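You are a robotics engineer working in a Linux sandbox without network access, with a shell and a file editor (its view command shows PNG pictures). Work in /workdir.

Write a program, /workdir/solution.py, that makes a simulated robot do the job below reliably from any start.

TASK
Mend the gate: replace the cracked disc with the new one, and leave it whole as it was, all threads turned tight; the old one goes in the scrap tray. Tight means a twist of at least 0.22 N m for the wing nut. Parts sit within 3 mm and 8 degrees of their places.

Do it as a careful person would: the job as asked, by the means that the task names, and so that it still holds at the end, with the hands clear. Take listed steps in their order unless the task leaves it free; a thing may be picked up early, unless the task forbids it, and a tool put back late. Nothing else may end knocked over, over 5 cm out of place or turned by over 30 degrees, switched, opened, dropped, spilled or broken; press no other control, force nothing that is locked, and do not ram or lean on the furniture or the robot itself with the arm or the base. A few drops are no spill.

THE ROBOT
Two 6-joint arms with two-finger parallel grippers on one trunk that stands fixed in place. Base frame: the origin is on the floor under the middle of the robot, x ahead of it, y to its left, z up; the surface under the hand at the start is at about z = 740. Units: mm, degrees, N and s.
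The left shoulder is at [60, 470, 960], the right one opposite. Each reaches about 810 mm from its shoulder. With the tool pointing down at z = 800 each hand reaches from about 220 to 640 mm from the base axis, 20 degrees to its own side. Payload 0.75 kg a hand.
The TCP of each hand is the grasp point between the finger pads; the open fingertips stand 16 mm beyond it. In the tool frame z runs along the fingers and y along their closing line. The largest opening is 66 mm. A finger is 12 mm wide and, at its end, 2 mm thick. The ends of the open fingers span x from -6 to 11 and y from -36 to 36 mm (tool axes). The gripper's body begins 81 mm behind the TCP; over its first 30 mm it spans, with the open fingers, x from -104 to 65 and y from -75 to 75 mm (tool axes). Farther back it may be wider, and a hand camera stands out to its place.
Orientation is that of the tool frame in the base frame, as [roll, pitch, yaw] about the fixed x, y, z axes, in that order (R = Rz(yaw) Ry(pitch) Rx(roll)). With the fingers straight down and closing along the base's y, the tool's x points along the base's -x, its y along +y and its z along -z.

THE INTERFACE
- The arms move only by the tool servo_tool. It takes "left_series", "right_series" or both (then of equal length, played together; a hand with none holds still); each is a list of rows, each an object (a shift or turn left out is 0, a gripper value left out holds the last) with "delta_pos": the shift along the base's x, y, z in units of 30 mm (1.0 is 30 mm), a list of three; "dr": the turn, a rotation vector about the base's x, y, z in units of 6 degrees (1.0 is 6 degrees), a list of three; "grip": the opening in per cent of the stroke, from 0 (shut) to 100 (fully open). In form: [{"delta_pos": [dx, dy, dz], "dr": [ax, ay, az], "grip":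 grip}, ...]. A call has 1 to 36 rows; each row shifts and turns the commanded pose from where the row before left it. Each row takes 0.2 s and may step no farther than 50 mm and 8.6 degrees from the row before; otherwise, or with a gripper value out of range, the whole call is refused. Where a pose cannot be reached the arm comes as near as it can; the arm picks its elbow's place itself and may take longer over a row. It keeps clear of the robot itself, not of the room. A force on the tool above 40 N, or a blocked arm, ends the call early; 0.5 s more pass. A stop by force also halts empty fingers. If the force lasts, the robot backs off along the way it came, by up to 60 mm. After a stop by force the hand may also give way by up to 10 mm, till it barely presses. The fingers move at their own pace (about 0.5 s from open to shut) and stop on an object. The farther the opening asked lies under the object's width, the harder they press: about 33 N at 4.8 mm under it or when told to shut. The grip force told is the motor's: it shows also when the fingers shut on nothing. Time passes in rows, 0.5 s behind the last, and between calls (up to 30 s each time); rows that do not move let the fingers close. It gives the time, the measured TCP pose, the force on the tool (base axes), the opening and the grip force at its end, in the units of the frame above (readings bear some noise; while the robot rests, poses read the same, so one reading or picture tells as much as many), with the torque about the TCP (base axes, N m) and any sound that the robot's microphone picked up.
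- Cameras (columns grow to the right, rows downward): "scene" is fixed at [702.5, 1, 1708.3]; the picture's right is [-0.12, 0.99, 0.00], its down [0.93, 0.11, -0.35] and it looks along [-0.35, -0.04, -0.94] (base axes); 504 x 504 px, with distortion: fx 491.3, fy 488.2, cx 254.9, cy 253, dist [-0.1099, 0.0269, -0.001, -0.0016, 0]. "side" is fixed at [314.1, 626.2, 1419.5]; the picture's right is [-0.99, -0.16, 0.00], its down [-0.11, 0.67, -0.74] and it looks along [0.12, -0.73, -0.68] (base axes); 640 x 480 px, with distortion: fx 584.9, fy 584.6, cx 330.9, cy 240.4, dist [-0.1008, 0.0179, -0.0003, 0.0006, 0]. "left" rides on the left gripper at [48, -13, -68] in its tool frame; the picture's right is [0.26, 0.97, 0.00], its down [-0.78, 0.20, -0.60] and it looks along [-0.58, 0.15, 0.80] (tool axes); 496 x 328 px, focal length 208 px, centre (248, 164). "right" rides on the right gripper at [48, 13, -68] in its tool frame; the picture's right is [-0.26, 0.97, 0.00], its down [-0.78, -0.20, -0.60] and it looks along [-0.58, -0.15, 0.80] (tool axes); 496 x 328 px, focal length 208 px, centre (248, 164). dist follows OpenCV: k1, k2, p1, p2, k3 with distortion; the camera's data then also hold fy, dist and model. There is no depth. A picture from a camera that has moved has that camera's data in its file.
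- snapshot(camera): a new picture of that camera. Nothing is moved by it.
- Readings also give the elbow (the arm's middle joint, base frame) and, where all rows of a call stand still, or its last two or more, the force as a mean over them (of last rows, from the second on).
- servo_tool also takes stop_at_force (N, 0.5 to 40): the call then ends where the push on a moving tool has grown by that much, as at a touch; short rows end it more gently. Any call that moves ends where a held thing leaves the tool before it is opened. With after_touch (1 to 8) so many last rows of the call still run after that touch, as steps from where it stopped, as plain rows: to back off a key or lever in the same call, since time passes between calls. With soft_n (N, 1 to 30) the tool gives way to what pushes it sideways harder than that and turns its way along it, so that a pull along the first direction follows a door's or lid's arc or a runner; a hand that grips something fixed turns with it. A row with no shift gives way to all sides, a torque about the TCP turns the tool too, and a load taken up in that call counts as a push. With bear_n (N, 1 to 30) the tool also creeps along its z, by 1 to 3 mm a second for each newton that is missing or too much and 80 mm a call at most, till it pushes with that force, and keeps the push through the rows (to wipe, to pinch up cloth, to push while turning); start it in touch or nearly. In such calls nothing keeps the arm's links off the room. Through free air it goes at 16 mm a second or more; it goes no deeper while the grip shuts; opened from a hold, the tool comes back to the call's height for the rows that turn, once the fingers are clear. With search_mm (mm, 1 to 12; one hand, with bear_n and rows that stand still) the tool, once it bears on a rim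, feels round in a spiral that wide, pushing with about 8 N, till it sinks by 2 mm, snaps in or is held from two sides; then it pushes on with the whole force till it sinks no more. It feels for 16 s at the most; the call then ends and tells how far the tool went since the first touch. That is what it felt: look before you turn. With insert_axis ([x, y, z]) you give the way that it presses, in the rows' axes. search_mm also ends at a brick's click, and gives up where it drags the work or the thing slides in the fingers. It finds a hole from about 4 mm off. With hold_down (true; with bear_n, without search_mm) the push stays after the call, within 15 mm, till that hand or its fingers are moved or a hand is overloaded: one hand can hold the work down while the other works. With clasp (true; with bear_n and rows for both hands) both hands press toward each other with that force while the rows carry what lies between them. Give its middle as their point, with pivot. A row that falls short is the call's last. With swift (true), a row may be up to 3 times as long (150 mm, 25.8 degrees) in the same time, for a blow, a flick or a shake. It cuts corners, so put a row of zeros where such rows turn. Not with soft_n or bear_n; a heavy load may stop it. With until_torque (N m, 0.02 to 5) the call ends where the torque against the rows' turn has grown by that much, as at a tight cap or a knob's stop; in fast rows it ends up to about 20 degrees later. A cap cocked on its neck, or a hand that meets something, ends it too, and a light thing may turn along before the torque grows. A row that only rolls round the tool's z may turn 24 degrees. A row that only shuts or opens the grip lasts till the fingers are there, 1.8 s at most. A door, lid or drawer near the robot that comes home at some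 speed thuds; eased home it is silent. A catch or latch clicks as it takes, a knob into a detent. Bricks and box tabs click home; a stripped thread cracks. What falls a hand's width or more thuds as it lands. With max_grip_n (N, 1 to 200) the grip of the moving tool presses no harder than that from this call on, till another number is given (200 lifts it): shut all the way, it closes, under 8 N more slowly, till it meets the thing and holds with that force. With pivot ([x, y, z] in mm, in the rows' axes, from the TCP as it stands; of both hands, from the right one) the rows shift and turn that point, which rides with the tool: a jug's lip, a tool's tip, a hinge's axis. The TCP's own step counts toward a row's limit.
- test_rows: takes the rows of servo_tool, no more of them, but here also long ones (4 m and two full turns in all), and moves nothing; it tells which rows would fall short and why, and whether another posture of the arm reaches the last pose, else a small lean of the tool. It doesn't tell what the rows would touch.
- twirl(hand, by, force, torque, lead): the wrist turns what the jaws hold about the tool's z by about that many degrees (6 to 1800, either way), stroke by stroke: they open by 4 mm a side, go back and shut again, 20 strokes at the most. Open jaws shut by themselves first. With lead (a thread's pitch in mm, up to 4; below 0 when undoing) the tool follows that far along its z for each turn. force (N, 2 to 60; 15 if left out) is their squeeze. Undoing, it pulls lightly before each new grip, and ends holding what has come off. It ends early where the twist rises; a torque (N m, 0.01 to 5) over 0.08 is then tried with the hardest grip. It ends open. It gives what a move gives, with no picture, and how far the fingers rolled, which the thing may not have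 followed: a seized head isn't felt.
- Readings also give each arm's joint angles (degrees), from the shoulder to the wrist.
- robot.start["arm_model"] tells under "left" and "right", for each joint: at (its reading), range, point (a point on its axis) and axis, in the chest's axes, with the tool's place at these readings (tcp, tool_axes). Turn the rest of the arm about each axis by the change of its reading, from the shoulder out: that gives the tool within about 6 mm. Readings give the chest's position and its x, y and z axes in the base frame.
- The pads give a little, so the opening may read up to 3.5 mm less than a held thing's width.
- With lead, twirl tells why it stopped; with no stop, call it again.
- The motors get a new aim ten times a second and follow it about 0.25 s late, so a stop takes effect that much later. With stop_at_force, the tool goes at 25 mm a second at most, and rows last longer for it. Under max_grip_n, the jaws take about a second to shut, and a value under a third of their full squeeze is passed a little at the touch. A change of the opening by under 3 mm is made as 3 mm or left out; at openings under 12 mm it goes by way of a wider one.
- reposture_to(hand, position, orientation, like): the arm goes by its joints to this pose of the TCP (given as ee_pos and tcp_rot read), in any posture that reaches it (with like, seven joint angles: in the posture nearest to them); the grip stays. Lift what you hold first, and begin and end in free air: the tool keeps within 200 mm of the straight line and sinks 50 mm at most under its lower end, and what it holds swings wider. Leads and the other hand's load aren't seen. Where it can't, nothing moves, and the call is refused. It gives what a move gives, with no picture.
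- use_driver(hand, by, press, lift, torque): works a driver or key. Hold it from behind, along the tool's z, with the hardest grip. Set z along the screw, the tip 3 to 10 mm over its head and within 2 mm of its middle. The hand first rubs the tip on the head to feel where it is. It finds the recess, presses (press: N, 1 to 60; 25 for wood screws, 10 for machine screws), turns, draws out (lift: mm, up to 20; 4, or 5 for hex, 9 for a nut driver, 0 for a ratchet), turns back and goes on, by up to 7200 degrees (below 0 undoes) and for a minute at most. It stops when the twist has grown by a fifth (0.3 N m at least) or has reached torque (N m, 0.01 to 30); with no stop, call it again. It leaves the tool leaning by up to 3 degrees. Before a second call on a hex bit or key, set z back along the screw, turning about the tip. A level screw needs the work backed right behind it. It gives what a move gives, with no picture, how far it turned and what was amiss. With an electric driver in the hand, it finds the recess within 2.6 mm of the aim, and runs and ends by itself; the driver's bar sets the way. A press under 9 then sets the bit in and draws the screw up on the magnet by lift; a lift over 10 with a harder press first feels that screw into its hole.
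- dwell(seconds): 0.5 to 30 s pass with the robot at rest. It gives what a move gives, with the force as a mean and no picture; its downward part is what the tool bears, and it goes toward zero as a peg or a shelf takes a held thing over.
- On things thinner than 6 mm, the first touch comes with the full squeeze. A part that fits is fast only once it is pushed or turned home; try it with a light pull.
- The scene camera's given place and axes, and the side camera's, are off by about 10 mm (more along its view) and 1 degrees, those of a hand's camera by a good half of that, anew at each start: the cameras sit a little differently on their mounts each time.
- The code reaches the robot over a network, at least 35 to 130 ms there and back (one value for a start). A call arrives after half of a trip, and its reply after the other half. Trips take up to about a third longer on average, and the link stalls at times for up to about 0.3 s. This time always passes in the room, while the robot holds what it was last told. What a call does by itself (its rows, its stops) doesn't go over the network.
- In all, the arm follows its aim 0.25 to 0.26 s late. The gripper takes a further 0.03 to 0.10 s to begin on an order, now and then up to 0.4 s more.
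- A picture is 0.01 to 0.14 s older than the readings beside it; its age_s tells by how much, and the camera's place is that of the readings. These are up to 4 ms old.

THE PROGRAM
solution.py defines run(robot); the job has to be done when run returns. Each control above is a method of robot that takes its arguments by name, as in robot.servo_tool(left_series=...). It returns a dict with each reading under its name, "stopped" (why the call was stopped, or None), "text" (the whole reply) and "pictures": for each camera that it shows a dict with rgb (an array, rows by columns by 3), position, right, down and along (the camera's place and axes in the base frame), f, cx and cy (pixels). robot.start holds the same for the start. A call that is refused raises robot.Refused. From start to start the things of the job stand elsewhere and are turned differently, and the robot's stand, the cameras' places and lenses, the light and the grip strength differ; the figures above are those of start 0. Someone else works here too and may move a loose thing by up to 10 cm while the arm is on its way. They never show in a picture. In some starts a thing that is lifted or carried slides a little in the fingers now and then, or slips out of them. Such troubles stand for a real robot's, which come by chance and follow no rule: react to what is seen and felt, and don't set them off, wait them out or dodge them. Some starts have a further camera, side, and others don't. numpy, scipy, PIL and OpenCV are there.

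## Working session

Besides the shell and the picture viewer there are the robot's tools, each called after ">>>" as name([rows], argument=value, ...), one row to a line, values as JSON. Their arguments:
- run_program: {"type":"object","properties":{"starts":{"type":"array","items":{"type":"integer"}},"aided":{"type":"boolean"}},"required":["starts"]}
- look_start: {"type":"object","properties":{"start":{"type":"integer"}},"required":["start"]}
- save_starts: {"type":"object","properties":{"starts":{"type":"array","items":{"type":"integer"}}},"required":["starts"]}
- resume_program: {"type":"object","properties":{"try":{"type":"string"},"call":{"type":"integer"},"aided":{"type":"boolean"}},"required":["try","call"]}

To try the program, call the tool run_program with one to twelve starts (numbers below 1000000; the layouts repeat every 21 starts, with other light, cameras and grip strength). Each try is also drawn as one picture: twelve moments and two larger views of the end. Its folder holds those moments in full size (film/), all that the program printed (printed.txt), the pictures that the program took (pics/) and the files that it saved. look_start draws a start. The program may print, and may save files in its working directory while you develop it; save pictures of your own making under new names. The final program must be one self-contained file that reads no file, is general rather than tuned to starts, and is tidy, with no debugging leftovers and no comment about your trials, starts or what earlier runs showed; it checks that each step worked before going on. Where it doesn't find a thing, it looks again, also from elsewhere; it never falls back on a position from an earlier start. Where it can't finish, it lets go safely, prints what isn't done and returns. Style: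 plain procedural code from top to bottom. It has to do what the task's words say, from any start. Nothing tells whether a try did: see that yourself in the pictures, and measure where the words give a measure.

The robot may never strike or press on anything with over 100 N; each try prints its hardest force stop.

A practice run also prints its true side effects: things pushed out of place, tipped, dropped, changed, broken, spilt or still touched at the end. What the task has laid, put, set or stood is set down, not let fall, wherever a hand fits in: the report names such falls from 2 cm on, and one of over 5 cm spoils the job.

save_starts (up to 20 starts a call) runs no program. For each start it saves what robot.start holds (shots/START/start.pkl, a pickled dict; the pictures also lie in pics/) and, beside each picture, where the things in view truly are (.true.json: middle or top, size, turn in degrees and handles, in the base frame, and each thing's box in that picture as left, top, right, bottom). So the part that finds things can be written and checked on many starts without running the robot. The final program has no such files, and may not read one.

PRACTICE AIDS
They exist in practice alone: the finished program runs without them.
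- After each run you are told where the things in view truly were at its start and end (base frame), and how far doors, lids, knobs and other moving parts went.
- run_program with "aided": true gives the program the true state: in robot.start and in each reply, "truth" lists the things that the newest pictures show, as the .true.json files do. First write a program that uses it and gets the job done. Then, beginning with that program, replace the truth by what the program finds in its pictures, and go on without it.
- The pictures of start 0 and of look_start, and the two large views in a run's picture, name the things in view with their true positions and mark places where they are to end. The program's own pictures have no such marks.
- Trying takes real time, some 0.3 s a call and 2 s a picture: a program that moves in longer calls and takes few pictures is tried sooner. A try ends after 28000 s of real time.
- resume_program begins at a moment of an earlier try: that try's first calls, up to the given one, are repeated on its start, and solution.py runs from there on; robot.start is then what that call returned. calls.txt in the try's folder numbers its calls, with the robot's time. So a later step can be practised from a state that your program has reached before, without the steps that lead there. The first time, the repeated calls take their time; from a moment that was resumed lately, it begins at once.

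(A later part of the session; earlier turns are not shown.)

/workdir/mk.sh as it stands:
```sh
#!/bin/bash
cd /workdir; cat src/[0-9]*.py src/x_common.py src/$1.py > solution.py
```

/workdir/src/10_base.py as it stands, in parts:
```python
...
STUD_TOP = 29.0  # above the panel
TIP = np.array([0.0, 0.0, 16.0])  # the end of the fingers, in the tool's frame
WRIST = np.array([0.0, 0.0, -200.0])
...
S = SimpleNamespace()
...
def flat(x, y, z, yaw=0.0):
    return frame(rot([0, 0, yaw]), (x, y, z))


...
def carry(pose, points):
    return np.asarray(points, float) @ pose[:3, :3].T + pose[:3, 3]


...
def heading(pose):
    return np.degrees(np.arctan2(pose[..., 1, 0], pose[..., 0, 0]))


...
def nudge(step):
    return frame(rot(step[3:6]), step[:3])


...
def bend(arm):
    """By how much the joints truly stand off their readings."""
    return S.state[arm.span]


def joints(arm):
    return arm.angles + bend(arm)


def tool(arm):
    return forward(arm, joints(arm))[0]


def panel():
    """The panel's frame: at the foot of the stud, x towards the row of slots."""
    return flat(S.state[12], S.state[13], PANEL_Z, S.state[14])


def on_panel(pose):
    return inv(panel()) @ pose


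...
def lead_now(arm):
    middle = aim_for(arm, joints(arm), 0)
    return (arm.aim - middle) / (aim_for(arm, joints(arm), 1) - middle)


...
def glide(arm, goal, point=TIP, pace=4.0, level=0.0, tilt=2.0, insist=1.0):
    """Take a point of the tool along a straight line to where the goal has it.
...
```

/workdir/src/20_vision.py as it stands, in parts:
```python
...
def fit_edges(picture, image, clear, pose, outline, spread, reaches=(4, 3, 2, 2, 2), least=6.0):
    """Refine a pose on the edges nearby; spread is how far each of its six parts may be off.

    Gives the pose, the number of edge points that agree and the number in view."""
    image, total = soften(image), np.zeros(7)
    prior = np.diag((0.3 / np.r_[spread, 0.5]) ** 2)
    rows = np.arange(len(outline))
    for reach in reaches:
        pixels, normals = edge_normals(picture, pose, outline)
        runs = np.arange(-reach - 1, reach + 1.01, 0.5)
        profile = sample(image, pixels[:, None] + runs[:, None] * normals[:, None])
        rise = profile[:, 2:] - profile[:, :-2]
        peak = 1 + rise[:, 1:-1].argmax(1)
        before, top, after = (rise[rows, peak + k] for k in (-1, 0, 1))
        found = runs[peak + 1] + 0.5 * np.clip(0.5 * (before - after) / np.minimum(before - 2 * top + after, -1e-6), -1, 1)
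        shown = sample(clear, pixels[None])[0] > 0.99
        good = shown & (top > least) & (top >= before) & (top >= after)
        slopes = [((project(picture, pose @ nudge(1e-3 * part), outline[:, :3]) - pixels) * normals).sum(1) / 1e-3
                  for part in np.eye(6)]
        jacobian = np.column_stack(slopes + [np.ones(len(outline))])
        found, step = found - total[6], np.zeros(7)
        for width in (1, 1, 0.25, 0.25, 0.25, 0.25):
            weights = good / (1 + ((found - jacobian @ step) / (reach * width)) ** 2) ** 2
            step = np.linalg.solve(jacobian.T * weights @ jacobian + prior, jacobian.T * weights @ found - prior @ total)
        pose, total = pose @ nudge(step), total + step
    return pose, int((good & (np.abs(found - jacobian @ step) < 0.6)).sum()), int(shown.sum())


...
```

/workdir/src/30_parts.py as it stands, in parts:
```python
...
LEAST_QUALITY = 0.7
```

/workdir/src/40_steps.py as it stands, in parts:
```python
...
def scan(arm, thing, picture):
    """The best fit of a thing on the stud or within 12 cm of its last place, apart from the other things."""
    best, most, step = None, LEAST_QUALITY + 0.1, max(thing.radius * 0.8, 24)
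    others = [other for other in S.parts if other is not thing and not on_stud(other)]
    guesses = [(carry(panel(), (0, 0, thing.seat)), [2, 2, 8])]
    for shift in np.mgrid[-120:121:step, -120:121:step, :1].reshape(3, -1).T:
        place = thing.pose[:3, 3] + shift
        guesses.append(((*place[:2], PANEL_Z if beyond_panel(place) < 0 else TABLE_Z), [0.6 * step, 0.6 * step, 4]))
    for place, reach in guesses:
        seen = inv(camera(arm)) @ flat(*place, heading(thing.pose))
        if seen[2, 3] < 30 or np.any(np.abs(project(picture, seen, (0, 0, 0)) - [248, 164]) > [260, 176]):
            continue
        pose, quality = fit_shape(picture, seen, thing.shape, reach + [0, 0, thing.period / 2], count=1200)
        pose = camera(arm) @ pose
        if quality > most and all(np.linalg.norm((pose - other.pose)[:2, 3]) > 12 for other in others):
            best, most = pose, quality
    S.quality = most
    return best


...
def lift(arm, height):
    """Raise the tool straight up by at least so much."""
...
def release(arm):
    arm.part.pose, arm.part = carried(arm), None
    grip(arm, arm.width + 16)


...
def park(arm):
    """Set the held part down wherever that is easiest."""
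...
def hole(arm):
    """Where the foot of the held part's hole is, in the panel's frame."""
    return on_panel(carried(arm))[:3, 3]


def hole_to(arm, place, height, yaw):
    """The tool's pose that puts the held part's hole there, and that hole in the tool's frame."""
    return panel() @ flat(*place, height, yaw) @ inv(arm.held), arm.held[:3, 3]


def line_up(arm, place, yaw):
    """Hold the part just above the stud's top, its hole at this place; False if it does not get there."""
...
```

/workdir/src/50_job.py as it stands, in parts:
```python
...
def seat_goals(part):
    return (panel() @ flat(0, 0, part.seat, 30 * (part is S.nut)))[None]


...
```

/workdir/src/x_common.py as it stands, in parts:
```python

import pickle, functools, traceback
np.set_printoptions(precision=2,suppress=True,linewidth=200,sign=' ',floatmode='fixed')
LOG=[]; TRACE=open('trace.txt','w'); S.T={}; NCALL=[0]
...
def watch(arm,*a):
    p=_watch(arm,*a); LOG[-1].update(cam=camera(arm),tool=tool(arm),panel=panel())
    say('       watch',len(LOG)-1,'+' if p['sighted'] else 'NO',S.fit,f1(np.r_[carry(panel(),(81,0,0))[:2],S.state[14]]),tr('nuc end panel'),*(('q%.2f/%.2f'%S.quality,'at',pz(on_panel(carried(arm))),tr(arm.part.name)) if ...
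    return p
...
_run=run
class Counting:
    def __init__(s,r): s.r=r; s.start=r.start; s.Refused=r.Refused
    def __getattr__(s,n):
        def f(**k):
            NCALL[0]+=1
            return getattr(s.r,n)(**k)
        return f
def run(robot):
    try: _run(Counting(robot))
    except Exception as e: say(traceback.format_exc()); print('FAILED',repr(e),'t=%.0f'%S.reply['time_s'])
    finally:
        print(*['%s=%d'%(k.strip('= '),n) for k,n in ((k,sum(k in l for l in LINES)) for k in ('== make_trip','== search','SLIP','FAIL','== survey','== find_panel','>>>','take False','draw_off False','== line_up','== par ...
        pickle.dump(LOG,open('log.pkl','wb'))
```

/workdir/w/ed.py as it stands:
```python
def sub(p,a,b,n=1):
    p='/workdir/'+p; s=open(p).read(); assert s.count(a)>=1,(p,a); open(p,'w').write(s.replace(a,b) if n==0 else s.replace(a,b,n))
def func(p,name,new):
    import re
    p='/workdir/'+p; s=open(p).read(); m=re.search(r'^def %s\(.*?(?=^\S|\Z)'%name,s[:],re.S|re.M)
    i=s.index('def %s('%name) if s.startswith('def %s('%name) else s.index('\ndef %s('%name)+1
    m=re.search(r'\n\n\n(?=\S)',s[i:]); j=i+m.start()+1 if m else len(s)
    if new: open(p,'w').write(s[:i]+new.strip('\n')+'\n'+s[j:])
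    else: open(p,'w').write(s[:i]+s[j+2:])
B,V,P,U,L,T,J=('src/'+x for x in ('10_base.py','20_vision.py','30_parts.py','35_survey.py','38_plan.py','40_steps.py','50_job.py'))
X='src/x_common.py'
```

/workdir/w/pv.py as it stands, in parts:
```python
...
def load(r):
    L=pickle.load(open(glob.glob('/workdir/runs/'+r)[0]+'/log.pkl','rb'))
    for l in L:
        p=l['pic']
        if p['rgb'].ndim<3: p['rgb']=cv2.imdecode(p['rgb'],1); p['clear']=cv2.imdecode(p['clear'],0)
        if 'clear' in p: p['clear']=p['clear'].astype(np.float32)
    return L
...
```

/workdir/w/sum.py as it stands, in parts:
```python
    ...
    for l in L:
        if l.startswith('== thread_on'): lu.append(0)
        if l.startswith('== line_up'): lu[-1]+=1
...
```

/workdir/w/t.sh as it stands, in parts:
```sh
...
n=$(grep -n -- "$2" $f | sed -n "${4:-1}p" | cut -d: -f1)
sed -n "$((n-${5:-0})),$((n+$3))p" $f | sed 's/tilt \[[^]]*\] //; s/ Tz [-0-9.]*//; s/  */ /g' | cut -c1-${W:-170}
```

```bash
cd /workdir/w; python - <<'E'
from ed import *
func(T,'thread_on','''
def slide_down(arm, yaw):
    """Slide the held part down the stud to its seat; False if it rests on the stud's top or has come off it."""
    seat, stalls = arm.part.seat, 0
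    while hole(arm)[2] > seat + 2 and stalls < 4:
        place, height = hole(arm)[:2], hole(arm)[2]
        if height > STUD_TOP - 2 and np.hypot(*place) > 3:
            return False
        if height > STUD_TOP - 2:
            glide(arm, *hole_to(arm, -0.3 * place, STUD_TOP - 4 - stalls, yaw), pace=1.5, tilt=4.0, insist=1 + stalls / 3)
        else:
            glide(arm, *hole_to(arm, (0, 0), max(height - 10, seat - 1.5), yaw), pace=3.0, insist=1.5)
        watch(arm)
        stalls += hole(arm)[2] > height - 1.5
    return hole(arm)[2] < min(seat + 6, STUD_TOP - 1.8) and np.hypot(*hole(arm)[:2]) < 3


def thread_on(arm, end):
    """Bring the held part's hole over the stud, slide it down to its seat and let go."""
    part, yaw, drift = arm.part, heading(on_panel(end)), np.zeros(2)
    for _ in range(8):
        if not line_up(arm, -drift, yaw):
            continue
        start = hole(arm)[:2]
        glide(arm, *hole_to(arm, start, STUD_TOP - 4, yaw), pace=2.5, tilt=4.0)
        watch(arm)
        drift = np.clip(0.4 * drift + 0.6 * (hole(arm)[:2] - start), -2.5, 2.5)
        if slide_down(arm, yaw):
            release(arm)
            part.pose = panel() @ flat(0, 0, part.seat, heading(on_panel(part.pose)))
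            return
        lift(arm, max(STUD_TOP + 4 - hole(arm)[2], 3))
    park(arm)
''')
sub(J,"30 * (part is S.nut)","38 * (part is S.nut)")
sub(X,"class Counting",'''DR=[]; _drive=drive
def drive(arm,postures,gap=None,insist=1.0):
    a0=joints(arm); l0=lead_now(arm); out=_drive(arm,postures,gap,insist)
    DR.append(dict(hand=arm.hand,a0=a0,l0=l0,goal=postures[-1],n=len(postures),a1=joints(arm),aim=arm.aim+bend(arm),lead=lead_now(arm),F=S.reply[arm.hand+'_wrist_force'],load=np.hypot(*(carry(tool(arm),WRIST)-arm.shoulder)[:2])/500,call=NCALL[0],caller=sys._getframe(1).f_code.co_name,part=arm.part and arm.part.name,t=S.reply['time_s']))
    return out
class Counting''')
sub(X,"import pickle,","import sys, pickle,")
sub(X,"pickle.dump(LOG,open('log.pkl','wb'))","pickle.dump(LOG,open('log.pkl','wb')); pickle.dump(DR,open('dr.pkl','wb'))")
E
cd ..; ./mk.sh x12; cat runs/02[34]*/trace.txt | grep "spot " | awk '{k=$2; for(i=1;i<=NF;i++) if($i ~ /^q[0-9]/) q=substr($i,2); print k,q}' | sort -k1,1 -k2,2n | awk '{a[$1]=a[$1]" "$2; n[$1]++} END{for(k in a){split(a[k],v," "); printf "%s n=%d:",k,n[k]; for(i=1;i<=8;i++) printf " %s",v[i]; print " med",v[int(n[k]/2)]}}'; grep -h "scan " runs/02[34]*/trace.txt
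```

```text
spacer n=146: 0.87 0.93 0.97 1.04 1.05 1.09 1.11 1.12 med 1.44
new n=127: 0.11 0.11 0.41 1.13 1.34 1.36 1.36 1.36 med 1.60
wing n=619: 0.40 0.78 0.78 0.79 0.80 0.80 0.81 0.83 med 1.25
cracked n=90: 1.25 1.25 1.27 1.28 1.31 1.31 1.31 1.31 med 1.52
tray n=21: 0.91 0.92 0.92 0.92 0.93 0.93 0.93 0.95 med 0.95
       scan new disc q1.11 [-110.4 73.7 -13.0 -21.9 0.0] T -108 76 -17 y-23 t0
       scan new disc q1.95 [-245.1 93.4 -17.4 156.6 0.0] T -246 94 -17 y156 t0
       scan new disc q1.74 [-54.9 169.9 -15.6 -170.0 0.0] T -53 171 -17 y-170 t0
       scan wing nut q0.84 [-48.1 -1.3 -15.8 90.2 0.0] T 19 4 -1 y-50 t129
```

>>> run_program(starts=[19,20,0,21,22,23], aided=true)

```text
start 19: the program ran to its end; ended at 805 s after 708 calls; force stops 0; side effects: none; picture: runs/025_start19/film.png
truly, at the start (base frame, mm): nuc end panel middle [464.0, 45.0, 763.0], turned -58.0 degrees; new disc middle [535.0, 285.0, 749.0], turned -12.0 degrees; spacer middle [421.0, 114.0, 768.0], turned -58.0 degrees; wing nut middle [421.0, 114.0, 786.0], turned -58.0 degrees; cracked disc middle [421.0, 114.0, 766.0], turned -58.0 degrees; scrap top [425.0, -195.0, 744.0], turned -90.0 degrees; scrap tray middle [425.0, -195.0, 755.0], turned -90.0 degrees
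truly, at the end (base frame, mm): nuc end panel middle [469.0, 44.0, 763.0], turned -60.0 degrees; new disc middle [428.0, 114.0, 766.0], turned -59.0 degrees; spacer middle [428.0, 114.0, 768.0], turned -59.0 degrees; wing nut middle [428.0, 114.0, 786.0], turned 124.0 degrees; cracked disc middle [428.0, -196.0, 753.0], turned -44.0 degrees; scrap top [425.0, -195.0, 744.0], turned -90.0 degrees; honey section middle [320.0, -565.0, 794.0], turned -88.0 degrees; honey section middle [408.0, -569.0, 794.0], turned -91.0 degrees; honey section middle [496.0, -565.0, 794.0], turned -89.0 degrees; honey section middle [584.0, -569.0, 794.0], turned -92.0 degrees; scrap tray middle [425.0, -195.0, 755.0], turned -90.0 degrees; section crate middle [496.0, -790.0, 777.0], turned -90.0 degrees
The gate is mended.
make_trip=9 survey=1 find_panel=3 line_up=4 [0.9 1.8 2.8 3.7 4.0]

start 20: the program ran to its end; ended at 780 s after 656 calls; force stops 0; side effects: none; picture: runs/025_start20/film.png
truly, at the start (base frame, mm): nuc end panel middle [401.0, -151.0, 763.0], turned -81.0 degrees; new disc middle [382.0, 111.0, 749.0], turned -80.0 degrees; spacer middle [389.0, -71.0, 768.0], turned -81.0 degrees; wing nut middle [389.0, -71.0, 786.0], turned -81.0 degrees; cracked disc middle [389.0, -71.0, 766.0], turned -81.0 degrees; scrap top [375.0, -395.0, 744.0], turned -90.0 degrees; scrap tray middle [375.0, -395.0, 755.0], turned -90.0 degrees; entrance gate leaflet middle [695.0, -51.0, 873.0], turned -106.0 degrees
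truly, at the end (base frame, mm): nuc end panel middle [395.0, -158.0, 763.0], turned -84.0 degrees; new disc middle [386.0, -78.0, 766.0], turned -83.0 degrees; spacer middle [386.0, -79.0, 768.0], turned -85.0 degrees; wing nut middle [386.0, -78.0, 786.0], turned -80.0 degrees; cracked disc middle [377.0, -398.0, 753.0], turned -61.0 degrees; scrap top [375.0, -395.0, 744.0], turned -90.0 degrees; scrap tray middle [375.0, -395.0, 755.0], turned -90.0 degrees; honey section middle [270.0, -765.0, 794.0], turned -88.0 degrees; honey section middle [358.0, -769.0, 794.0], turned -91.0 degrees; honey section middle [446.0, -765.0, 794.0], turned -89.0 degrees; honey section middle [534.0, -769.0, 794.0], turned -92.0 degrees
The gate is mended.
make_trip=11 search=2 FAIL=2 survey=1 find_panel=3 line_up=4 [1.7 2.1 3.0 4.1 5.3]

start 0: the program ran to its end; ended at 708 s after 611 calls; force stops 0; side effects: none; picture: runs/025_start0/film.png
truly, at the start (base frame, mm): nuc end panel middle [427.0, -33.0, 763.0], turned -95.0 degrees; new disc middle [547.0, 228.0, 749.0], turned -72.0 degrees; spacer middle [434.0, 48.0, 768.0], turned -95.0 degrees; wing nut middle [434.0, 48.0, 786.0], turned -95.0 degrees; cracked disc middle [434.0, 48.0, 766.0], turned -95.0 degrees; scrap top [425.0, -295.0, 744.0], turned -90.0 degrees; scrap tray middle [425.0, -295.0, 755.0], turned -90.0 degrees; entrance gate leaflet middle [745.0, -91.0, 873.0], turned -95.0 degrees
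truly, at the end (base frame, mm): nuc end panel middle [418.0, -20.0, 763.0], turned -94.0 degrees; new disc middle [424.0, 60.0, 766.0], turned -96.0 degrees; spacer middle [424.0, 61.0, 768.0], turned -106.0 degrees; wing nut middle [424.0, 60.0, 786.0], turned -81.0 degrees; cracked disc middle [428.0, -294.0, 753.0], turned -59.0 degrees; scrap top [425.0, -295.0, 744.0], turned -90.0 degrees; honey section middle [320.0, -665.0, 794.0], turned -88.0 degrees; honey section middle [408.0, -669.0, 794.0], turned -91.0 degrees; honey section middle [496.0, -665.0, 794.0], turned -89.0 degrees; scrap tray middle [425.0, -295.0, 755.0], turned -90.0 degrees; honey section middle [584.0, -669.0, 794.0], turned -92.0 degrees
The gate is mended.
make_trip=8 survey=1 find_panel=3 line_up=3 [1.9 2.4 3.0 3.4 4.1]

start 21: the program ran to its end; ended at 672 s after 617 calls; force stops 0; side effects: none; picture: runs/025_start21/film.png
truly, at the start (base frame, mm): nuc end panel middle [427.0, -33.0, 763.0], turned -95.0 degrees; new disc middle [547.0, 228.0, 749.0], turned -72.0 degrees; spacer middle [434.0, 48.0, 768.0], turned -95.0 degrees; wing nut middle [434.0, 48.0, 786.0], turned -95.0 degrees; cracked disc middle [434.0, 48.0, 766.0], turned -95.0 degrees; scrap top [425.0, -295.0, 744.0], turned -90.0 degrees; scrap tray middle [425.0, -295.0, 755.0], turned -90.0 degrees
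truly, at the end (base frame, mm): nuc end panel middle [413.0, -21.0, 763.0], turned -100.0 degrees; new disc middle [428.0, 58.0, 766.0], turned -100.0 degrees; spacer middle [427.0, 59.0, 768.0], turned 159.0 degrees; wing nut middle [427.0, 59.0, 786.0], turned -104.0 degrees; cracked disc middle [424.0, -299.0, 753.0], turned -59.0 degrees; scrap top [425.0, -295.0, 744.0], turned -90.0 degrees; honey section middle [320.0, -665.0, 794.0], turned -88.0 degrees; honey section middle [408.0, -669.0, 794.0], turned -91.0 degrees; honey section middle [496.0, -665.0, 794.0], turned -89.0 degrees; scrap tray middle [425.0, -295.0, 755.0], turned -90.0 degrees; honey section middle [584.0, -669.0, 794.0], turned -92.0 degrees
The gate is mended.
make_trip=8 survey=1 find_panel=3 line_up=3 [2.5 2.6 3.1 4.5 5.4]

start 22: the program ran to its end; ended at 734 s after 664 calls; force stops 0; side effects: none; picture: runs/025_start22/film.png
truly, at the start (base frame, mm): nuc end panel middle [364.0, -39.0, 763.0], turned -89.0 degrees; new disc middle [534.0, 87.0, 749.0], turned -24.0 degrees; spacer middle [363.0, 42.0, 768.0], turned -89.0 degrees; wing nut middle [363.0, 42.0, 786.0], turned -89.0 degrees; cracked disc middle [363.0, 42.0, 766.0], turned -89.0 degrees; scrap top [425.0, -295.0, 744.0], turned -90.0 degrees; scrap tray middle [425.0, -295.0, 755.0], turned -90.0 degrees; entrance gate leaflet middle [747.0, -77.0, 873.0], turned -79.0 degrees
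truly, at the end (base frame, mm): nuc end panel middle [351.0, -23.0, 763.0], turned -90.0 degrees; new disc middle [352.0, 58.0, 766.0], turned -92.0 degrees; spacer middle [352.0, 58.0, 768.0], turned -101.0 degrees; wing nut middle [352.0, 58.0, 786.0], turned -81.0 degrees; cracked disc middle [428.0, -295.0, 753.0], turned -59.0 degrees; scrap top [425.0, -295.0, 744.0], turned -90.0 degrees; honey section middle [320.0, -665.0, 794.0], turned -88.0 degrees; honey section middle [408.0, -669.0, 794.0], turned -91.0 degrees; honey section middle [496.0, -665.0, 794.0], turned -89.0 degrees; scrap tray middle [425.0, -295.0, 755.0], turned -90.0 degrees; honey section middle [584.0, -669.0, 794.0], turned -92.0 degrees
The gate is mended.
make_trip=11 search=1 FAIL=2 survey=1 find_panel=3 take False=1 line_up=3 [-0.3 1.4 1.9 3.5 4.1]

start 23: the program ran to its end; ended at 715 s after 639 calls; force stops 0; side effects: none; picture: runs/025_start23/film.png
truly, at the start (base frame, mm): nuc end panel middle [347.0, -119.0, 763.0], turned -100.0 degrees; new disc middle [471.0, 100.0, 749.0], turned -4.0 degrees; spacer middle [361.0, -40.0, 768.0], turned -100.0 degrees; wing nut middle [361.0, -40.0, 786.0], turned -100.0 degrees; cracked disc middle [361.0, -40.0, 766.0], turned -100.0 degrees; scrap top [375.0, -345.0, 744.0], turned -90.0 degrees; scrap tray middle [375.0, -345.0, 755.0], turned -90.0 degrees; entrance gate leaflet middle [707.0, -145.0, 873.0], turned -102.0 degrees
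truly, at the end (base frame, mm): nuc end panel middle [333.0, -126.0, 763.0], turned -104.0 degrees; new disc middle [353.0, -47.0, 766.0], turned -105.0 degrees; spacer middle [353.0, -47.0, 768.0], turned -132.0 degrees; wing nut middle [353.0, -47.0, 786.0], turned -100.0 degrees; cracked disc middle [375.0, -348.0, 753.0], turned -91.0 degrees; scrap top [375.0, -345.0, 744.0], turned -90.0 degrees; scrap tray middle [375.0, -345.0, 755.0], turned -90.0 degrees; honey section middle [358.0, -719.0, 794.0], turned -91.0 degrees; honey section middle [270.0, -715.0, 794.0], turned -88.0 degrees; honey section middle [446.0, -715.0, 794.0], turned -89.0 degrees; honey section middle [534.0, -719.0, 794.0], turned -92.0 degrees
The gate is mended.
make_trip=9 survey=1 find_panel=3 line_up=4 [1.3 2.4 2.9 4.6 4.9]
```

```bash
cd /workdir; python w/sum.py 025; grep -h -B4 -A5 "FAIL" runs/025_start2[02]/trace.txt | sed 's/tilt \[[^]]*\] //; s/ Tz [-0-9.]*//; s/  */ /g' | cut -c1-150; cat > w/h4.py <<'E'
import pickle,glob,sys,numpy as np
np.set_printoptions(precision=2,suppress=True,linewidth=200)
for d in sorted(glob.glob('/workdir/runs/%s*'%sys.argv[1])):
    D=pickle.load(open(d+'/dr.pkl','rb'))
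    for h in ('left','right'):
        o=[]
        for j in (1,2):
          for sg in (1,-1):
            for big in (1,0):
              X=[( (r['goal']-r['a1'])[j]*sg/(r['load'] if j==1 else 1)) for r in D if r['hand']==h and r['lead'][j]*sg>.95 and (abs((r['goal']-r['a0'])[j])>1.0)==big and abs((r['goal']-r['a0'])[j])>.1 and (j==2 or r['n']>1)]
              o.append('%s%s%s %5.2f±%.2f(%2d)'%('SE'[j-1],'+' if sg>0 else '-','B' if big else 's',np.median(X),np.std(X),len(X)) if X else ' '*19)
        print(d[-7:],h[0],' '.join(o))
E
python w/h4.py 025
```

```text
025_start0 creep max 16 end 16 yaw 3 tries [1, 1, 1] NO 15 
025_start19 creep max 12 end 5 yaw 2 tries [1, 2, 1] NO 19 
025_start20 creep max 11 end 9 yaw 3 tries [1, 2, 1] NO 9 disc:search@274 disc:search@315
025_start21 creep max 18 end 18 yaw 5 tries [1, 1, 1] NO 9 
025_start22 creep max 21 end 21 yaw 2 tries [1, 1, 1] NO 20 disc:take!@287 disc:search@293
025_start23 creep max 16 end 16 yaw 4 tries [2, 1, 1] NO 6 
== make_trip new disc
 plan left way 180 lean 0 cost 6.9 [-179.3 9.4 -17.0 6.3 0.0] -> [-113.4 -79.9 -17.0 6.3 0.0] False
 338 #272 travel l [-149.5 10.8 32.2] yaw -174 gap 27.0 Fz -0.2 
 watch 52 + (0, 109, 139) [390.7 -151.5 -84.6] TW 400 -158 740 y-81 t0
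 spot new disc q0.24 FAIL [-175.5 16.9 -17.0 5.8 0.0] T -188 24 -17 y1 t0
== search left new disc
 341 #275 travel l [-189.1 21.1 50.2] yaw 156 gap 27.0 Fz 0.2 
 watch 53 + (5, 124, 137) [377.0 -134.6 -83.9] TW 400 -158 740 y-81 t0
 scan new disc q1.80 [-186.5 22.6 -15.6 2.0 0.0] T -188 24 -17 y1 t0
== make_trip new disc
--
== make_trip new disc
 plan right way 180 lean 0 cost 0.2 [-132.0 -67.9 -16.4 27.5 0.0] -> [0.0 -0.0 0.0 0.0 0.0] True
 395 #311 travel r [-105.2 -53.6 37.5] yaw -153 gap 26.6 Fz -0.6 
 watch 62 + (0, 105, 125) [404.2 -155.5 -80.5] TW 400 -158 740 y-81 t0
 spot new disc q0.43 FAIL [-130.6 -69.9 -16.4 27.9 0.0] T -110 -68 -17 y31 t0
== search right new disc
 399 #314 travel r [-131.6 -85.0 53.7] yaw -95 gap 26.6 Fz -0.4 
 watch 63 + (0, 63, 63) [404.4 -155.8 -80.3] TW 400 -158 740 y-81 t0
 scan new disc q2.05 [-109.5 -69.0 -15.8 31.7 0.0] T -110 -68 -17 y31 t0
== make_trip new disc
--
 spot new disc q1.66 [-42.4 174.1 -16.4 63.6 1.0] T -35 176 -17 y64 t0
== take left new disc 
 341 #285 settle l [-29.7 200.7 14.3] yaw -116 gap 26.9 Fz -0.3 
 watch 55 NO (5, 0, 0) [373.7 -35.6 -89.6] TW 362 -35 740 y-88 t0
 spot new disc q0.09 FAIL [-42.4 174.1 -16.4 63.6 1.0] T -79 207 -17 y75 t0
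==! take False
== make_trip new disc
 plan left way 180 lean -24 cost 9.5 [-42.4 174.1 -16.4 63.6 1.0] -> [97.4 -1.9 0.0 63.6 0.0] False
 344 #288 travel l [-29.9 200.1 39.7] yaw -116 gap 26.9 Fz -2.0 
 watch 56 NO (5, 0, 0) [373.7 -35.6 -89.6] TW 362 -35 740 y-88 t0
 spot new disc q0.25 FAIL [-42.4 174.1 -16.4 63.6 1.0] T -79 207 -17 y75 t0
== search left new disc
 348 #291 travel l [-74.9 152.5 53.2] yaw 172 gap 26.9 Fz -1.5 
 watch 57 NO (45, 15, 75) [373.7 -35.6 -89.6] TW 362 -35 740 y-88 t0
 scan new disc q1.88 [-83.6 202.6 -16.2 75.3 0.0] T -79 207 -17 y75 t0
== make_trip new disc
_start0 l S+B  0.03±0.12(13)                     S-B  0.10±0.12( 4)                     E+B  0.34±0.28(29) E+s  0.08±0.47( 7) E-B  0.34±0.28(35) E-s  0.25±0.25(20)
_start0 r S+B  0.30±0.07( 2)                     S-B  0.29±0.08( 3)                     E+B  0.13±0.09( 3) E+s  0.09±0.00( 1) E-B  0.16±0.32( 3) E-s  0.06±0.00( 1)
start19 l S+B  0.08±0.17(18)                     S-B  0.26±0.14(23) S-s  0.31±0.00( 1) E+B  0.43±0.35(39) E+s  0.08±0.21(16) E-B  0.13±0.19(31) E-s  0.11±0.10( 5)
start19 r S+B -0.00±0.29( 3)                     S-B  0.13±0.05( 2)                     E+B  0.11±0.06( 2) E+s  0.12±0.00( 1) E-B  0.28±0.29( 2) E-s -0.01±0.00( 1)
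start20 l S+B  0.12±0.15( 6)                     S-B  0.15±0.09( 5)                                                             E-B  0.04±0.06( 2) E-s  0.36±0.00( 1)
start20 r S+B  0.12±0.16(25) S+s  0.02±0.00( 1) S-B  0.20±0.27(23) S-s  0.44±0.00( 1) E+B  0.28±0.24(41) E+s  0.04±0.22(19) E-B  0.20±0.15(33) E-s  0.24±0.13( 3)
start21 l S+B  0.02±0.05( 6) S+s  0.10±0.00( 1) S-B  0.17±0.11(13)                     E+B  0.39±0.23(30) E+s  0.05±0.34(11) E-B  0.32±0.29(26) E-s  0.21±0.25( 9)
start21 r S+B  0.44±0.20( 2)                     S-B  0.07±0.00( 1)                                                             E-B  0.35±0.28( 4) E-s -0.06±0.10( 2)
start22 l S+B  0.09±0.15(22) S+s  0.22±0.11( 2) S-B  0.24±0.22(14)                     E+B  0.17±0.31(33) E+s  0.03±0.28( 9) E-B  0.26±0.21(29) E-s  0.25±0.16( 8)
start22 r S+B  0.06±0.14( 5)                     S-B  0.18±0.11( 3)                     E+B  0.52±0.00( 1) E+s  0.04±0.01( 2) E-B  0.27±0.08( 3)                    
start23 l S+B  0.15±0.04( 3)                     S-B  0.14±0.10( 3)                     E+B  0.21±0.21( 2)                     E-B  0.28±0.00( 1)                    
start23 r S+B  0.11±0.24(27) S+s  0.13±0.00( 1) S-B  0.04±0.08(15)                     E+B  0.22±0.15(37) E+s  0.10±0.36( 4) E-B  0.23±0.17(37) E-s  0.06±0.14( 3)
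```

```bash
cd /workdir/w; python - <<'E'
from ed import *
sub(X,"class Counting",'''EK=[]; _update=update_state; _grip=grip
def update_state(arm,seen,slide):
    EK.append(dict(hand=arm.hand,angles=arm.angles.copy(),seen=seen,slide=slide,T=S.T.get('nuc end panel'),state=S.state.copy(),fit=S.fit,part=bool(arm.part),n=len(LOG)-1,info=S.info)); return _update(arm,seen,slide)
def grip(arm,gap):
    EK.append(dict(grip=gap,hand=arm.hand,tip=carry(on_panel(tool(arm)),TIP))); return _grip(arm,gap)
class Counting''')
sub(X,"pickle.dump(DR,open('dr.pkl','wb'))","pickle.dump(DR,open('dr.pkl','wb')); pickle.dump((EK,S.arms[0].__dict__|dict(part=0),S.arms[1].__dict__|dict(part=0)),open('ek.pkl','wb'))")
sub(V,"        pose, total = pose @ nudge(step), total + step\n","        pose, total = pose @ nudge(step), total + step\n    S.info = jacobian.T * weights @ jacobian + prior\n")
sub(T,"best, most, step = None, LEAST_QUALITY + 0.1,","best, most, step = None, 0.95,")
E
cd ..; ./mk.sh x12
```

```text
(no output)
```

>>> run_program(starts=[20,24,25,26,27,28,29,30,31,32], aided=true)

```text
start 20: the program ran to its end; ended at 753 s after 646 calls; force stops 0; side effects: none; picture: runs/026_start20/film.png
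truly, at the start (base frame, mm): nuc end panel middle [401.0, -151.0, 763.0], turned -81.0 degrees; new disc middle [382.0, 111.0, 749.0], turned -80.0 degrees; spacer middle [389.0, -71.0, 768.0], turned -81.0 degrees; wing nut middle [389.0, -71.0, 786.0], turned -81.0 degrees; cracked disc middle [389.0, -71.0, 766.0], turned -81.0 degrees; scrap top [375.0, -395.0, 744.0], turned -90.0 degrees; scrap tray middle [375.0, -395.0, 755.0], turned -90.0 degrees; entrance gate leaflet middle [695.0, -51.0, 873.0], turned -106.0 degrees
truly, at the end (base frame, mm): nuc end panel middle [394.0, -165.0, 763.0], turned -83.0 degrees; new disc middle [384.0, -84.0, 766.0], turned -83.0 degrees; spacer middle [384.0, -84.0, 768.0], turned -130.0 degrees; wing nut middle [383.0, -84.0, 786.0], turned -79.0 degrees; cracked disc middle [377.0, -394.0, 753.0], turned -61.0 degrees; scrap top [375.0, -395.0, 744.0], turned -90.0 degrees; scrap tray middle [375.0, -395.0, 755.0], turned -90.0 degrees; honey section middle [270.0, -765.0, 794.0], turned -88.0 degrees; honey section middle [358.0, -769.0, 794.0], turned -91.0 degrees; honey section middle [446.0, -765.0, 794.0], turned -89.0 degrees; honey section middle [534.0, -769.0, 794.0], turned -92.0 degrees
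The gate is mended.
make_trip=10 survey=1 find_panel=3 line_up=3 [1.5 2.6 3.3 4.2 4.6]

start 24: the program ran to its end; ended at 716 s after 603 calls; force stops 0; side effects: none; picture: runs/026_start24/film.png
truly, at the start (base frame, mm): nuc end panel middle [441.0, -35.0, 763.0], turned -78.0 degrees; new disc middle [525.0, 226.0, 749.0], turned -111.0 degrees; spacer middle [424.0, 45.0, 768.0], turned -78.0 degrees; wing nut middle [424.0, 45.0, 786.0], turned -78.0 degrees; cracked disc middle [424.0, 45.0, 766.0], turned -78.0 degrees; scrap top [425.0, -295.0, 744.0], turned -90.0 degrees; scrap tray middle [425.0, -295.0, 755.0], turned -90.0 degrees
truly, at the end (base frame, mm): nuc end panel middle [438.0, -28.0, 763.0], turned -80.0 degrees; new disc middle [424.0, 52.0, 766.0], turned -80.0 degrees; spacer middle [424.0, 52.0, 768.0], turned -89.0 degrees; wing nut middle [424.0, 52.0, 786.0], turned 91.0 degrees; cracked disc middle [426.0, -294.0, 753.0], turned -60.0 degrees; scrap top [425.0, -295.0, 744.0], turned -90.0 degrees; honey section middle [320.0, -665.0, 794.0], turned -88.0 degrees; honey section middle [408.0, -669.0, 794.0], turned -91.0 degrees; honey section middle [496.0, -665.0, 794.0], turned -89.0 degrees; scrap tray middle [425.0, -295.0, 755.0], turned -90.0 degrees; honey section middle [584.0, -669.0, 794.0], turned -92.0 degrees
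The gate is mended.
make_trip=8 survey=1 find_panel=3 line_up=3 [1.4 3.3 3.2 4.1 4.6]

start 25: the program ran to its end; ended at 771 s after 664 calls; force stops 0; side effects: none; picture: runs/026_start25/film.png
truly, at the start (base frame, mm): nuc end panel middle [425.0, -13.0, 763.0], turned -93.0 degrees; new disc middle [599.0, 155.0, 749.0], turned 89.0 degrees; spacer middle [429.0, 68.0, 768.0], turned -93.0 degrees; wing nut middle [429.0, 68.0, 786.0], turned -93.0 degrees; cracked disc middle [429.0, 68.0, 766.0], turned -93.0 degrees; scrap top [475.0, -245.0, 744.0], turned -90.0 degrees; scrap tray middle [475.0, -245.0, 755.0], turned -90.0 degrees
truly, at the end (base frame, mm): nuc end panel middle [422.0, -8.0, 763.0], turned -94.0 degrees; new disc middle [427.0, 73.0, 766.0], turned -95.0 degrees; spacer middle [428.0, 73.0, 768.0], turned -72.0 degrees; wing nut middle [428.0, 73.0, 786.0], turned -94.0 degrees; cracked disc middle [477.0, -248.0, 753.0], turned -75.0 degrees; scrap top [475.0, -245.0, 744.0], turned -90.0 degrees; honey section middle [370.0, -615.0, 794.0], turned -88.0 degrees; honey section middle [458.0, -619.0, 794.0], turned -91.0 degrees; honey section middle [546.0, -615.0, 794.0], turned -89.0 degrees; scrap tray middle [475.0, -245.0, 755.0], turned -90.0 degrees; honey section middle [634.0, -619.0, 794.0], turned -92.0 degrees
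The gate is mended.
make_trip=9 survey=1 find_panel=3 line_up=3 [1.4 2.0 2.4 3.7 4.3]

start 26: the program ran to its end; ended at 686 s after 623 calls; force stops 0; side effects: none; picture: runs/026_start26/film.png
truly, at the start (base frame, mm): nuc end panel middle [441.0, 3.0, 763.0], turned -78.0 degrees; new disc middle [397.0, 283.0, 749.0], turned 106.0 degrees; spacer middle [423.0, 82.0, 768.0], turned -78.0 degrees; wing nut middle [423.0, 82.0, 786.0], turned -78.0 degrees; cracked disc middle [423.0, 82.0, 766.0], turned -78.0 degrees; scrap top [425.0, -295.0, 744.0], turned -90.0 degrees; scrap tray middle [425.0, -295.0, 755.0], turned -90.0 degrees; entrance gate leaflet middle [726.0, -154.0, 873.0], turned -103.0 degrees
truly, at the end (base frame, mm): nuc end panel middle [422.0, 2.0, 763.0], turned -75.0 degrees; new disc middle [402.0, 80.0, 766.0], turned -76.0 degrees; spacer middle [402.0, 79.0, 768.0], turned -82.0 degrees; wing nut middle [402.0, 80.0, 786.0], turned 106.0 degrees; cracked disc middle [426.0, -296.0, 753.0], turned -61.0 degrees; scrap top [425.0, -295.0, 744.0], turned -90.0 degrees; honey section middle [320.0, -665.0, 794.0], turned -88.0 degrees; honey section middle [408.0, -669.0, 794.0], turned -91.0 degrees; honey section middle [496.0, -665.0, 794.0], turned -89.0 degrees; scrap tray middle [425.0, -295.0, 755.0], turned -90.0 degrees; honey section middle [584.0, -669.0, 794.0], turned -92.0 degrees
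The gate is mended.
make_trip=9 survey=1 find_panel=3 line_up=3 [2.1 2.5 2.7 4.1 4.8]

start 27: the program ran to its end; ended at 362 s after 299 calls; force stops 0; side effects: none; picture: runs/026_start27/film.png
truly, at the start (base frame, mm): nuc end panel middle [462.0, 32.0, 763.0], turned -104.0 degrees; new disc middle [499.0, 268.0, 749.0], turned -44.0 degrees; spacer middle [481.0, 110.0, 768.0], turned -104.0 degrees; wing nut middle [481.0, 110.0, 786.0], turned -104.0 degrees; cracked disc middle [481.0, 110.0, 766.0], turned -104.0 degrees; scrap top [425.0, -295.0, 744.0], turned -90.0 degrees; scrap tray middle [425.0, -295.0, 755.0], turned -90.0 degrees; entrance gate leaflet middle [780.0, 14.0, 873.0], turned -90.0 degrees
truly, at the end (base frame, mm): nuc end panel middle [456.0, 37.0, 763.0], turned -101.0 degrees; new disc middle [499.0, 268.0, 749.0], turned -44.0 degrees; spacer middle [418.0, 46.0, 765.0], turned -100.0 degrees; wing nut middle [392.0, 117.0, 767.0], turned -89.0 degrees; cracked disc middle [373.0, -39.0, 766.0], turned 168.0 degrees; scrap top [425.0, -295.0, 744.0], turned -90.0 degrees; honey section middle [320.0, -665.0, 794.0], turned -88.0 degrees; honey section middle [408.0, -669.0, 794.0], turned -91.0 degrees; honey section middle [496.0, -665.0, 794.0], turned -89.0 degrees; scrap tray middle [425.0, -295.0, 755.0], turned -90.0 degrees; honey section middle [584.0, -669.0, 794.0], turned -92.0 degrees
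Stopped: the hand's camera does not show the panel
Not done: the cracked disc is not in the tray; the gate is not closed and tight; the new disc is not fitted
make_trip=4 survey=2 find_panel=2 []

start 28: the program ran to its end; ended at 573 s after 413 calls; force stops 0; side effects: none; picture: runs/026_start28/film.png
truly, at the start (base frame, mm): nuc end panel middle [454.0, -112.0, 763.0], turned -89.0 degrees; new disc middle [504.0, 154.0, 749.0], turned 70.0 degrees; spacer middle [454.0, -31.0, 768.0], turned -89.0 degrees; wing nut middle [454.0, -31.0, 786.0], turned -89.0 degrees; cracked disc middle [454.0, -31.0, 766.0], turned -89.0 degrees; scrap top [475.0, -345.0, 744.0], turned -90.0 degrees; scrap tray middle [475.0, -345.0, 755.0], turned -90.0 degrees
truly, at the end (base frame, mm): nuc end panel middle [451.0, -115.0, 763.0], turned -91.0 degrees; new disc middle [453.0, -34.0, 766.0], turned -93.0 degrees; spacer middle [453.0, -35.0, 768.0], turned -102.0 degrees; wing nut middle [457.0, -3.0, 758.0], turned 74.0 degrees; cracked disc middle [476.0, -345.0, 753.0], turned -76.0 degrees; scrap top [475.0, -345.0, 744.0], turned -90.0 degrees; honey section middle [370.0, -715.0, 794.0], turned -88.0 degrees; scrap tray middle [475.0, -345.0, 755.0], turned -90.0 degrees; honey section middle [458.0, -719.0, 794.0], turned -91.0 degrees; honey section middle [546.0, -715.0, 794.0], turned -89.0 degrees; honey section middle [634.0, -719.0, 794.0], turned -92.0 degrees
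Stopped: the wing nut is not to be found
Not done: the gate is not closed and tight
make_trip=9 search=1 FAIL=1 survey=1 find_panel=3 line_up=3 []

start 29: the program ran to its end; ended at 810 s after 678 calls; force stops 0; side effects: none; picture: runs/026_start29/film.png
truly, at the start (base frame, mm): nuc end panel middle [337.0, -76.0, 763.0], turned -100.0 degrees; new disc middle [535.0, 66.0, 749.0], turned -5.0 degrees; spacer middle [351.0, 3.0, 768.0], turned -100.0 degrees; wing nut middle [351.0, 3.0, 786.0], turned -100.0 degrees; cracked disc middle [351.0, 3.0, 766.0], turned -100.0 degrees; scrap top [375.0, -395.0, 744.0], turned -90.0 degrees; scrap tray middle [375.0, -395.0, 755.0], turned -90.0 degrees; entrance gate leaflet middle [744.0, -170.0, 873.0], turned -94.0 degrees
truly, at the end (base frame, mm): nuc end panel middle [332.0, -66.0, 763.0], turned -101.0 degrees; new disc middle [347.0, 13.0, 766.0], turned -101.0 degrees; spacer middle [348.0, 12.0, 768.0], turned -124.0 degrees; wing nut middle [347.0, 13.0, 786.0], turned -100.0 degrees; cracked disc middle [376.0, -394.0, 753.0], turned -89.0 degrees; scrap top [375.0, -395.0, 744.0], turned -90.0 degrees; scrap tray middle [375.0, -395.0, 755.0], turned -90.0 degrees; honey section middle [358.0, -769.0, 794.0], turned -91.0 degrees; honey section middle [270.0, -765.0, 794.0], turned -88.0 degrees; honey section middle [446.0, -765.0, 794.0], turned -89.0 degrees; honey section middle [534.0, -769.0, 794.0], turned -92.0 degrees
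The gate is mended.
make_trip=10 survey=1 find_panel=5 line_up=3 [2.1 2.3 3.2 4.3 4.9]

start 30: the program ran to its end; ended at 588 s after 445 calls; force stops 0; side effects: none; picture: runs/026_start30/film.png
truly, at the start (base frame, mm): nuc end panel middle [483.0, -158.0, 763.0], turned -88.0 degrees; new disc middle [533.0, 102.0, 749.0], turned 146.0 degrees; spacer middle [481.0, -77.0, 768.0], turned -88.0 degrees; wing nut middle [481.0, -77.0, 786.0], turned -88.0 degrees; cracked disc middle [481.0, -77.0, 766.0], turned -88.0 degrees; scrap top [525.0, -395.0, 744.0], turned -90.0 degrees; scrap tray middle [525.0, -395.0, 755.0], turned -90.0 degrees; entrance gate leaflet middle [762.0, -168.0, 873.0], turned -78.0 degrees
truly, at the end (base frame, mm): nuc end panel middle [484.0, -157.0, 763.0], turned -90.0 degrees; new disc middle [485.0, -76.0, 766.0], turned -91.0 degrees; spacer middle [485.0, -76.0, 768.0], turned -71.0 degrees; wing nut middle [487.0, -52.0, 753.0], turned 109.0 degrees; cracked disc middle [526.0, -395.0, 753.0], turned -77.0 degrees; scrap top [525.0, -395.0, 744.0], turned -90.0 degrees; scrap tray middle [525.0, -395.0, 755.0], turned -90.0 degrees; honey section middle [420.0, -765.0, 794.0], turned -88.0 degrees; honey section middle [508.0, -769.0, 794.0], turned -91.0 degrees; honey section middle [596.0, -765.0, 794.0], turned -89.0 degrees
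Stopped: the wing nut is not to be found
Not done: the gate is not closed and tight
make_trip=9 search=1 FAIL=1 survey=1 find_panel=3 line_up=4 []

start 31: the program ran to its end; ended at 696 s after 608 calls; force stops 0; side effects: none; picture: runs/026_start31/film.png
truly, at the start (base frame, mm): nuc end panel middle [392.0, -62.0, 763.0], turned -81.0 degrees; new disc middle [429.0, 149.0, 749.0], turned -103.0 degrees; spacer middle [380.0, 18.0, 768.0], turned -81.0 degrees; wing nut middle [380.0, 18.0, 786.0], turned -81.0 degrees; cracked disc middle [380.0, 18.0, 766.0], turned -81.0 degrees; scrap top [375.0, -345.0, 744.0], turned -90.0 degrees; scrap tray middle [375.0, -345.0, 755.0], turned -90.0 degrees
truly, at the end (base frame, mm): nuc end panel middle [382.0, -52.0, 763.0], turned -84.0 degrees; new disc middle [375.0, 28.0, 766.0], turned -86.0 degrees; spacer middle [374.0, 29.0, 768.0], turned -155.0 degrees; wing nut middle [374.0, 29.0, 786.0], turned 97.0 degrees; cracked disc middle [374.0, -347.0, 753.0], turned -60.0 degrees; scrap top [375.0, -345.0, 744.0], turned -90.0 degrees; scrap tray middle [375.0, -345.0, 755.0], turned -90.0 degrees; honey section middle [358.0, -719.0, 794.0], turned -91.0 degrees; honey section middle [270.0, -715.0, 794.0], turned -88.0 degrees; honey section middle [446.0, -715.0, 794.0], turned -89.0 degrees; honey section middle [534.0, -719.0, 794.0], turned -92.0 degrees
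The gate is mended.
make_trip=8 survey=1 find_panel=3 line_up=3 [2.7 3.0 3.2 4.4 4.9]

start 32: the program ran to its end; ended at 769 s after 686 calls; force stops 0; side effects: none; picture: runs/026_start32/film.png
truly, at the start (base frame, mm): nuc end panel middle [372.0, -118.0, 763.0], turned -95.0 degrees; new disc middle [571.0, 71.0, 749.0], turned 44.0 degrees; spacer middle [379.0, -37.0, 768.0], turned -95.0 degrees; wing nut middle [379.0, -37.0, 786.0], turned -95.0 degrees; cracked disc middle [379.0, -37.0, 766.0], turned -95.0 degrees; scrap top [425.0, -345.0, 744.0], turned -90.0 degrees; scrap tray middle [425.0, -345.0, 755.0], turned -90.0 degrees
truly, at the end (base frame, mm): nuc end panel middle [350.0, -137.0, 763.0], turned -96.0 degrees; new disc middle [359.0, -56.0, 766.0], turned -97.0 degrees; spacer middle [359.0, -57.0, 768.0], turned -117.0 degrees; wing nut middle [359.0, -56.0, 786.0], turned -89.0 degrees; cracked disc middle [427.0, -345.0, 753.0], turned -76.0 degrees; scrap top [425.0, -345.0, 744.0], turned -90.0 degrees; scrap tray middle [425.0, -345.0, 755.0], turned -90.0 degrees; honey section middle [320.0, -715.0, 794.0], turned -88.0 degrees; honey section middle [408.0, -719.0, 794.0], turned -91.0 degrees; honey section middle [496.0, -715.0, 794.0], turned -89.0 degrees; honey section middle [584.0, -719.0, 794.0], turned -92.0 degrees
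The gate is mended.
make_trip=10 survey=1 find_panel=3 line_up=3 [1.2 2.0 3.0 3.4 4.4]
```

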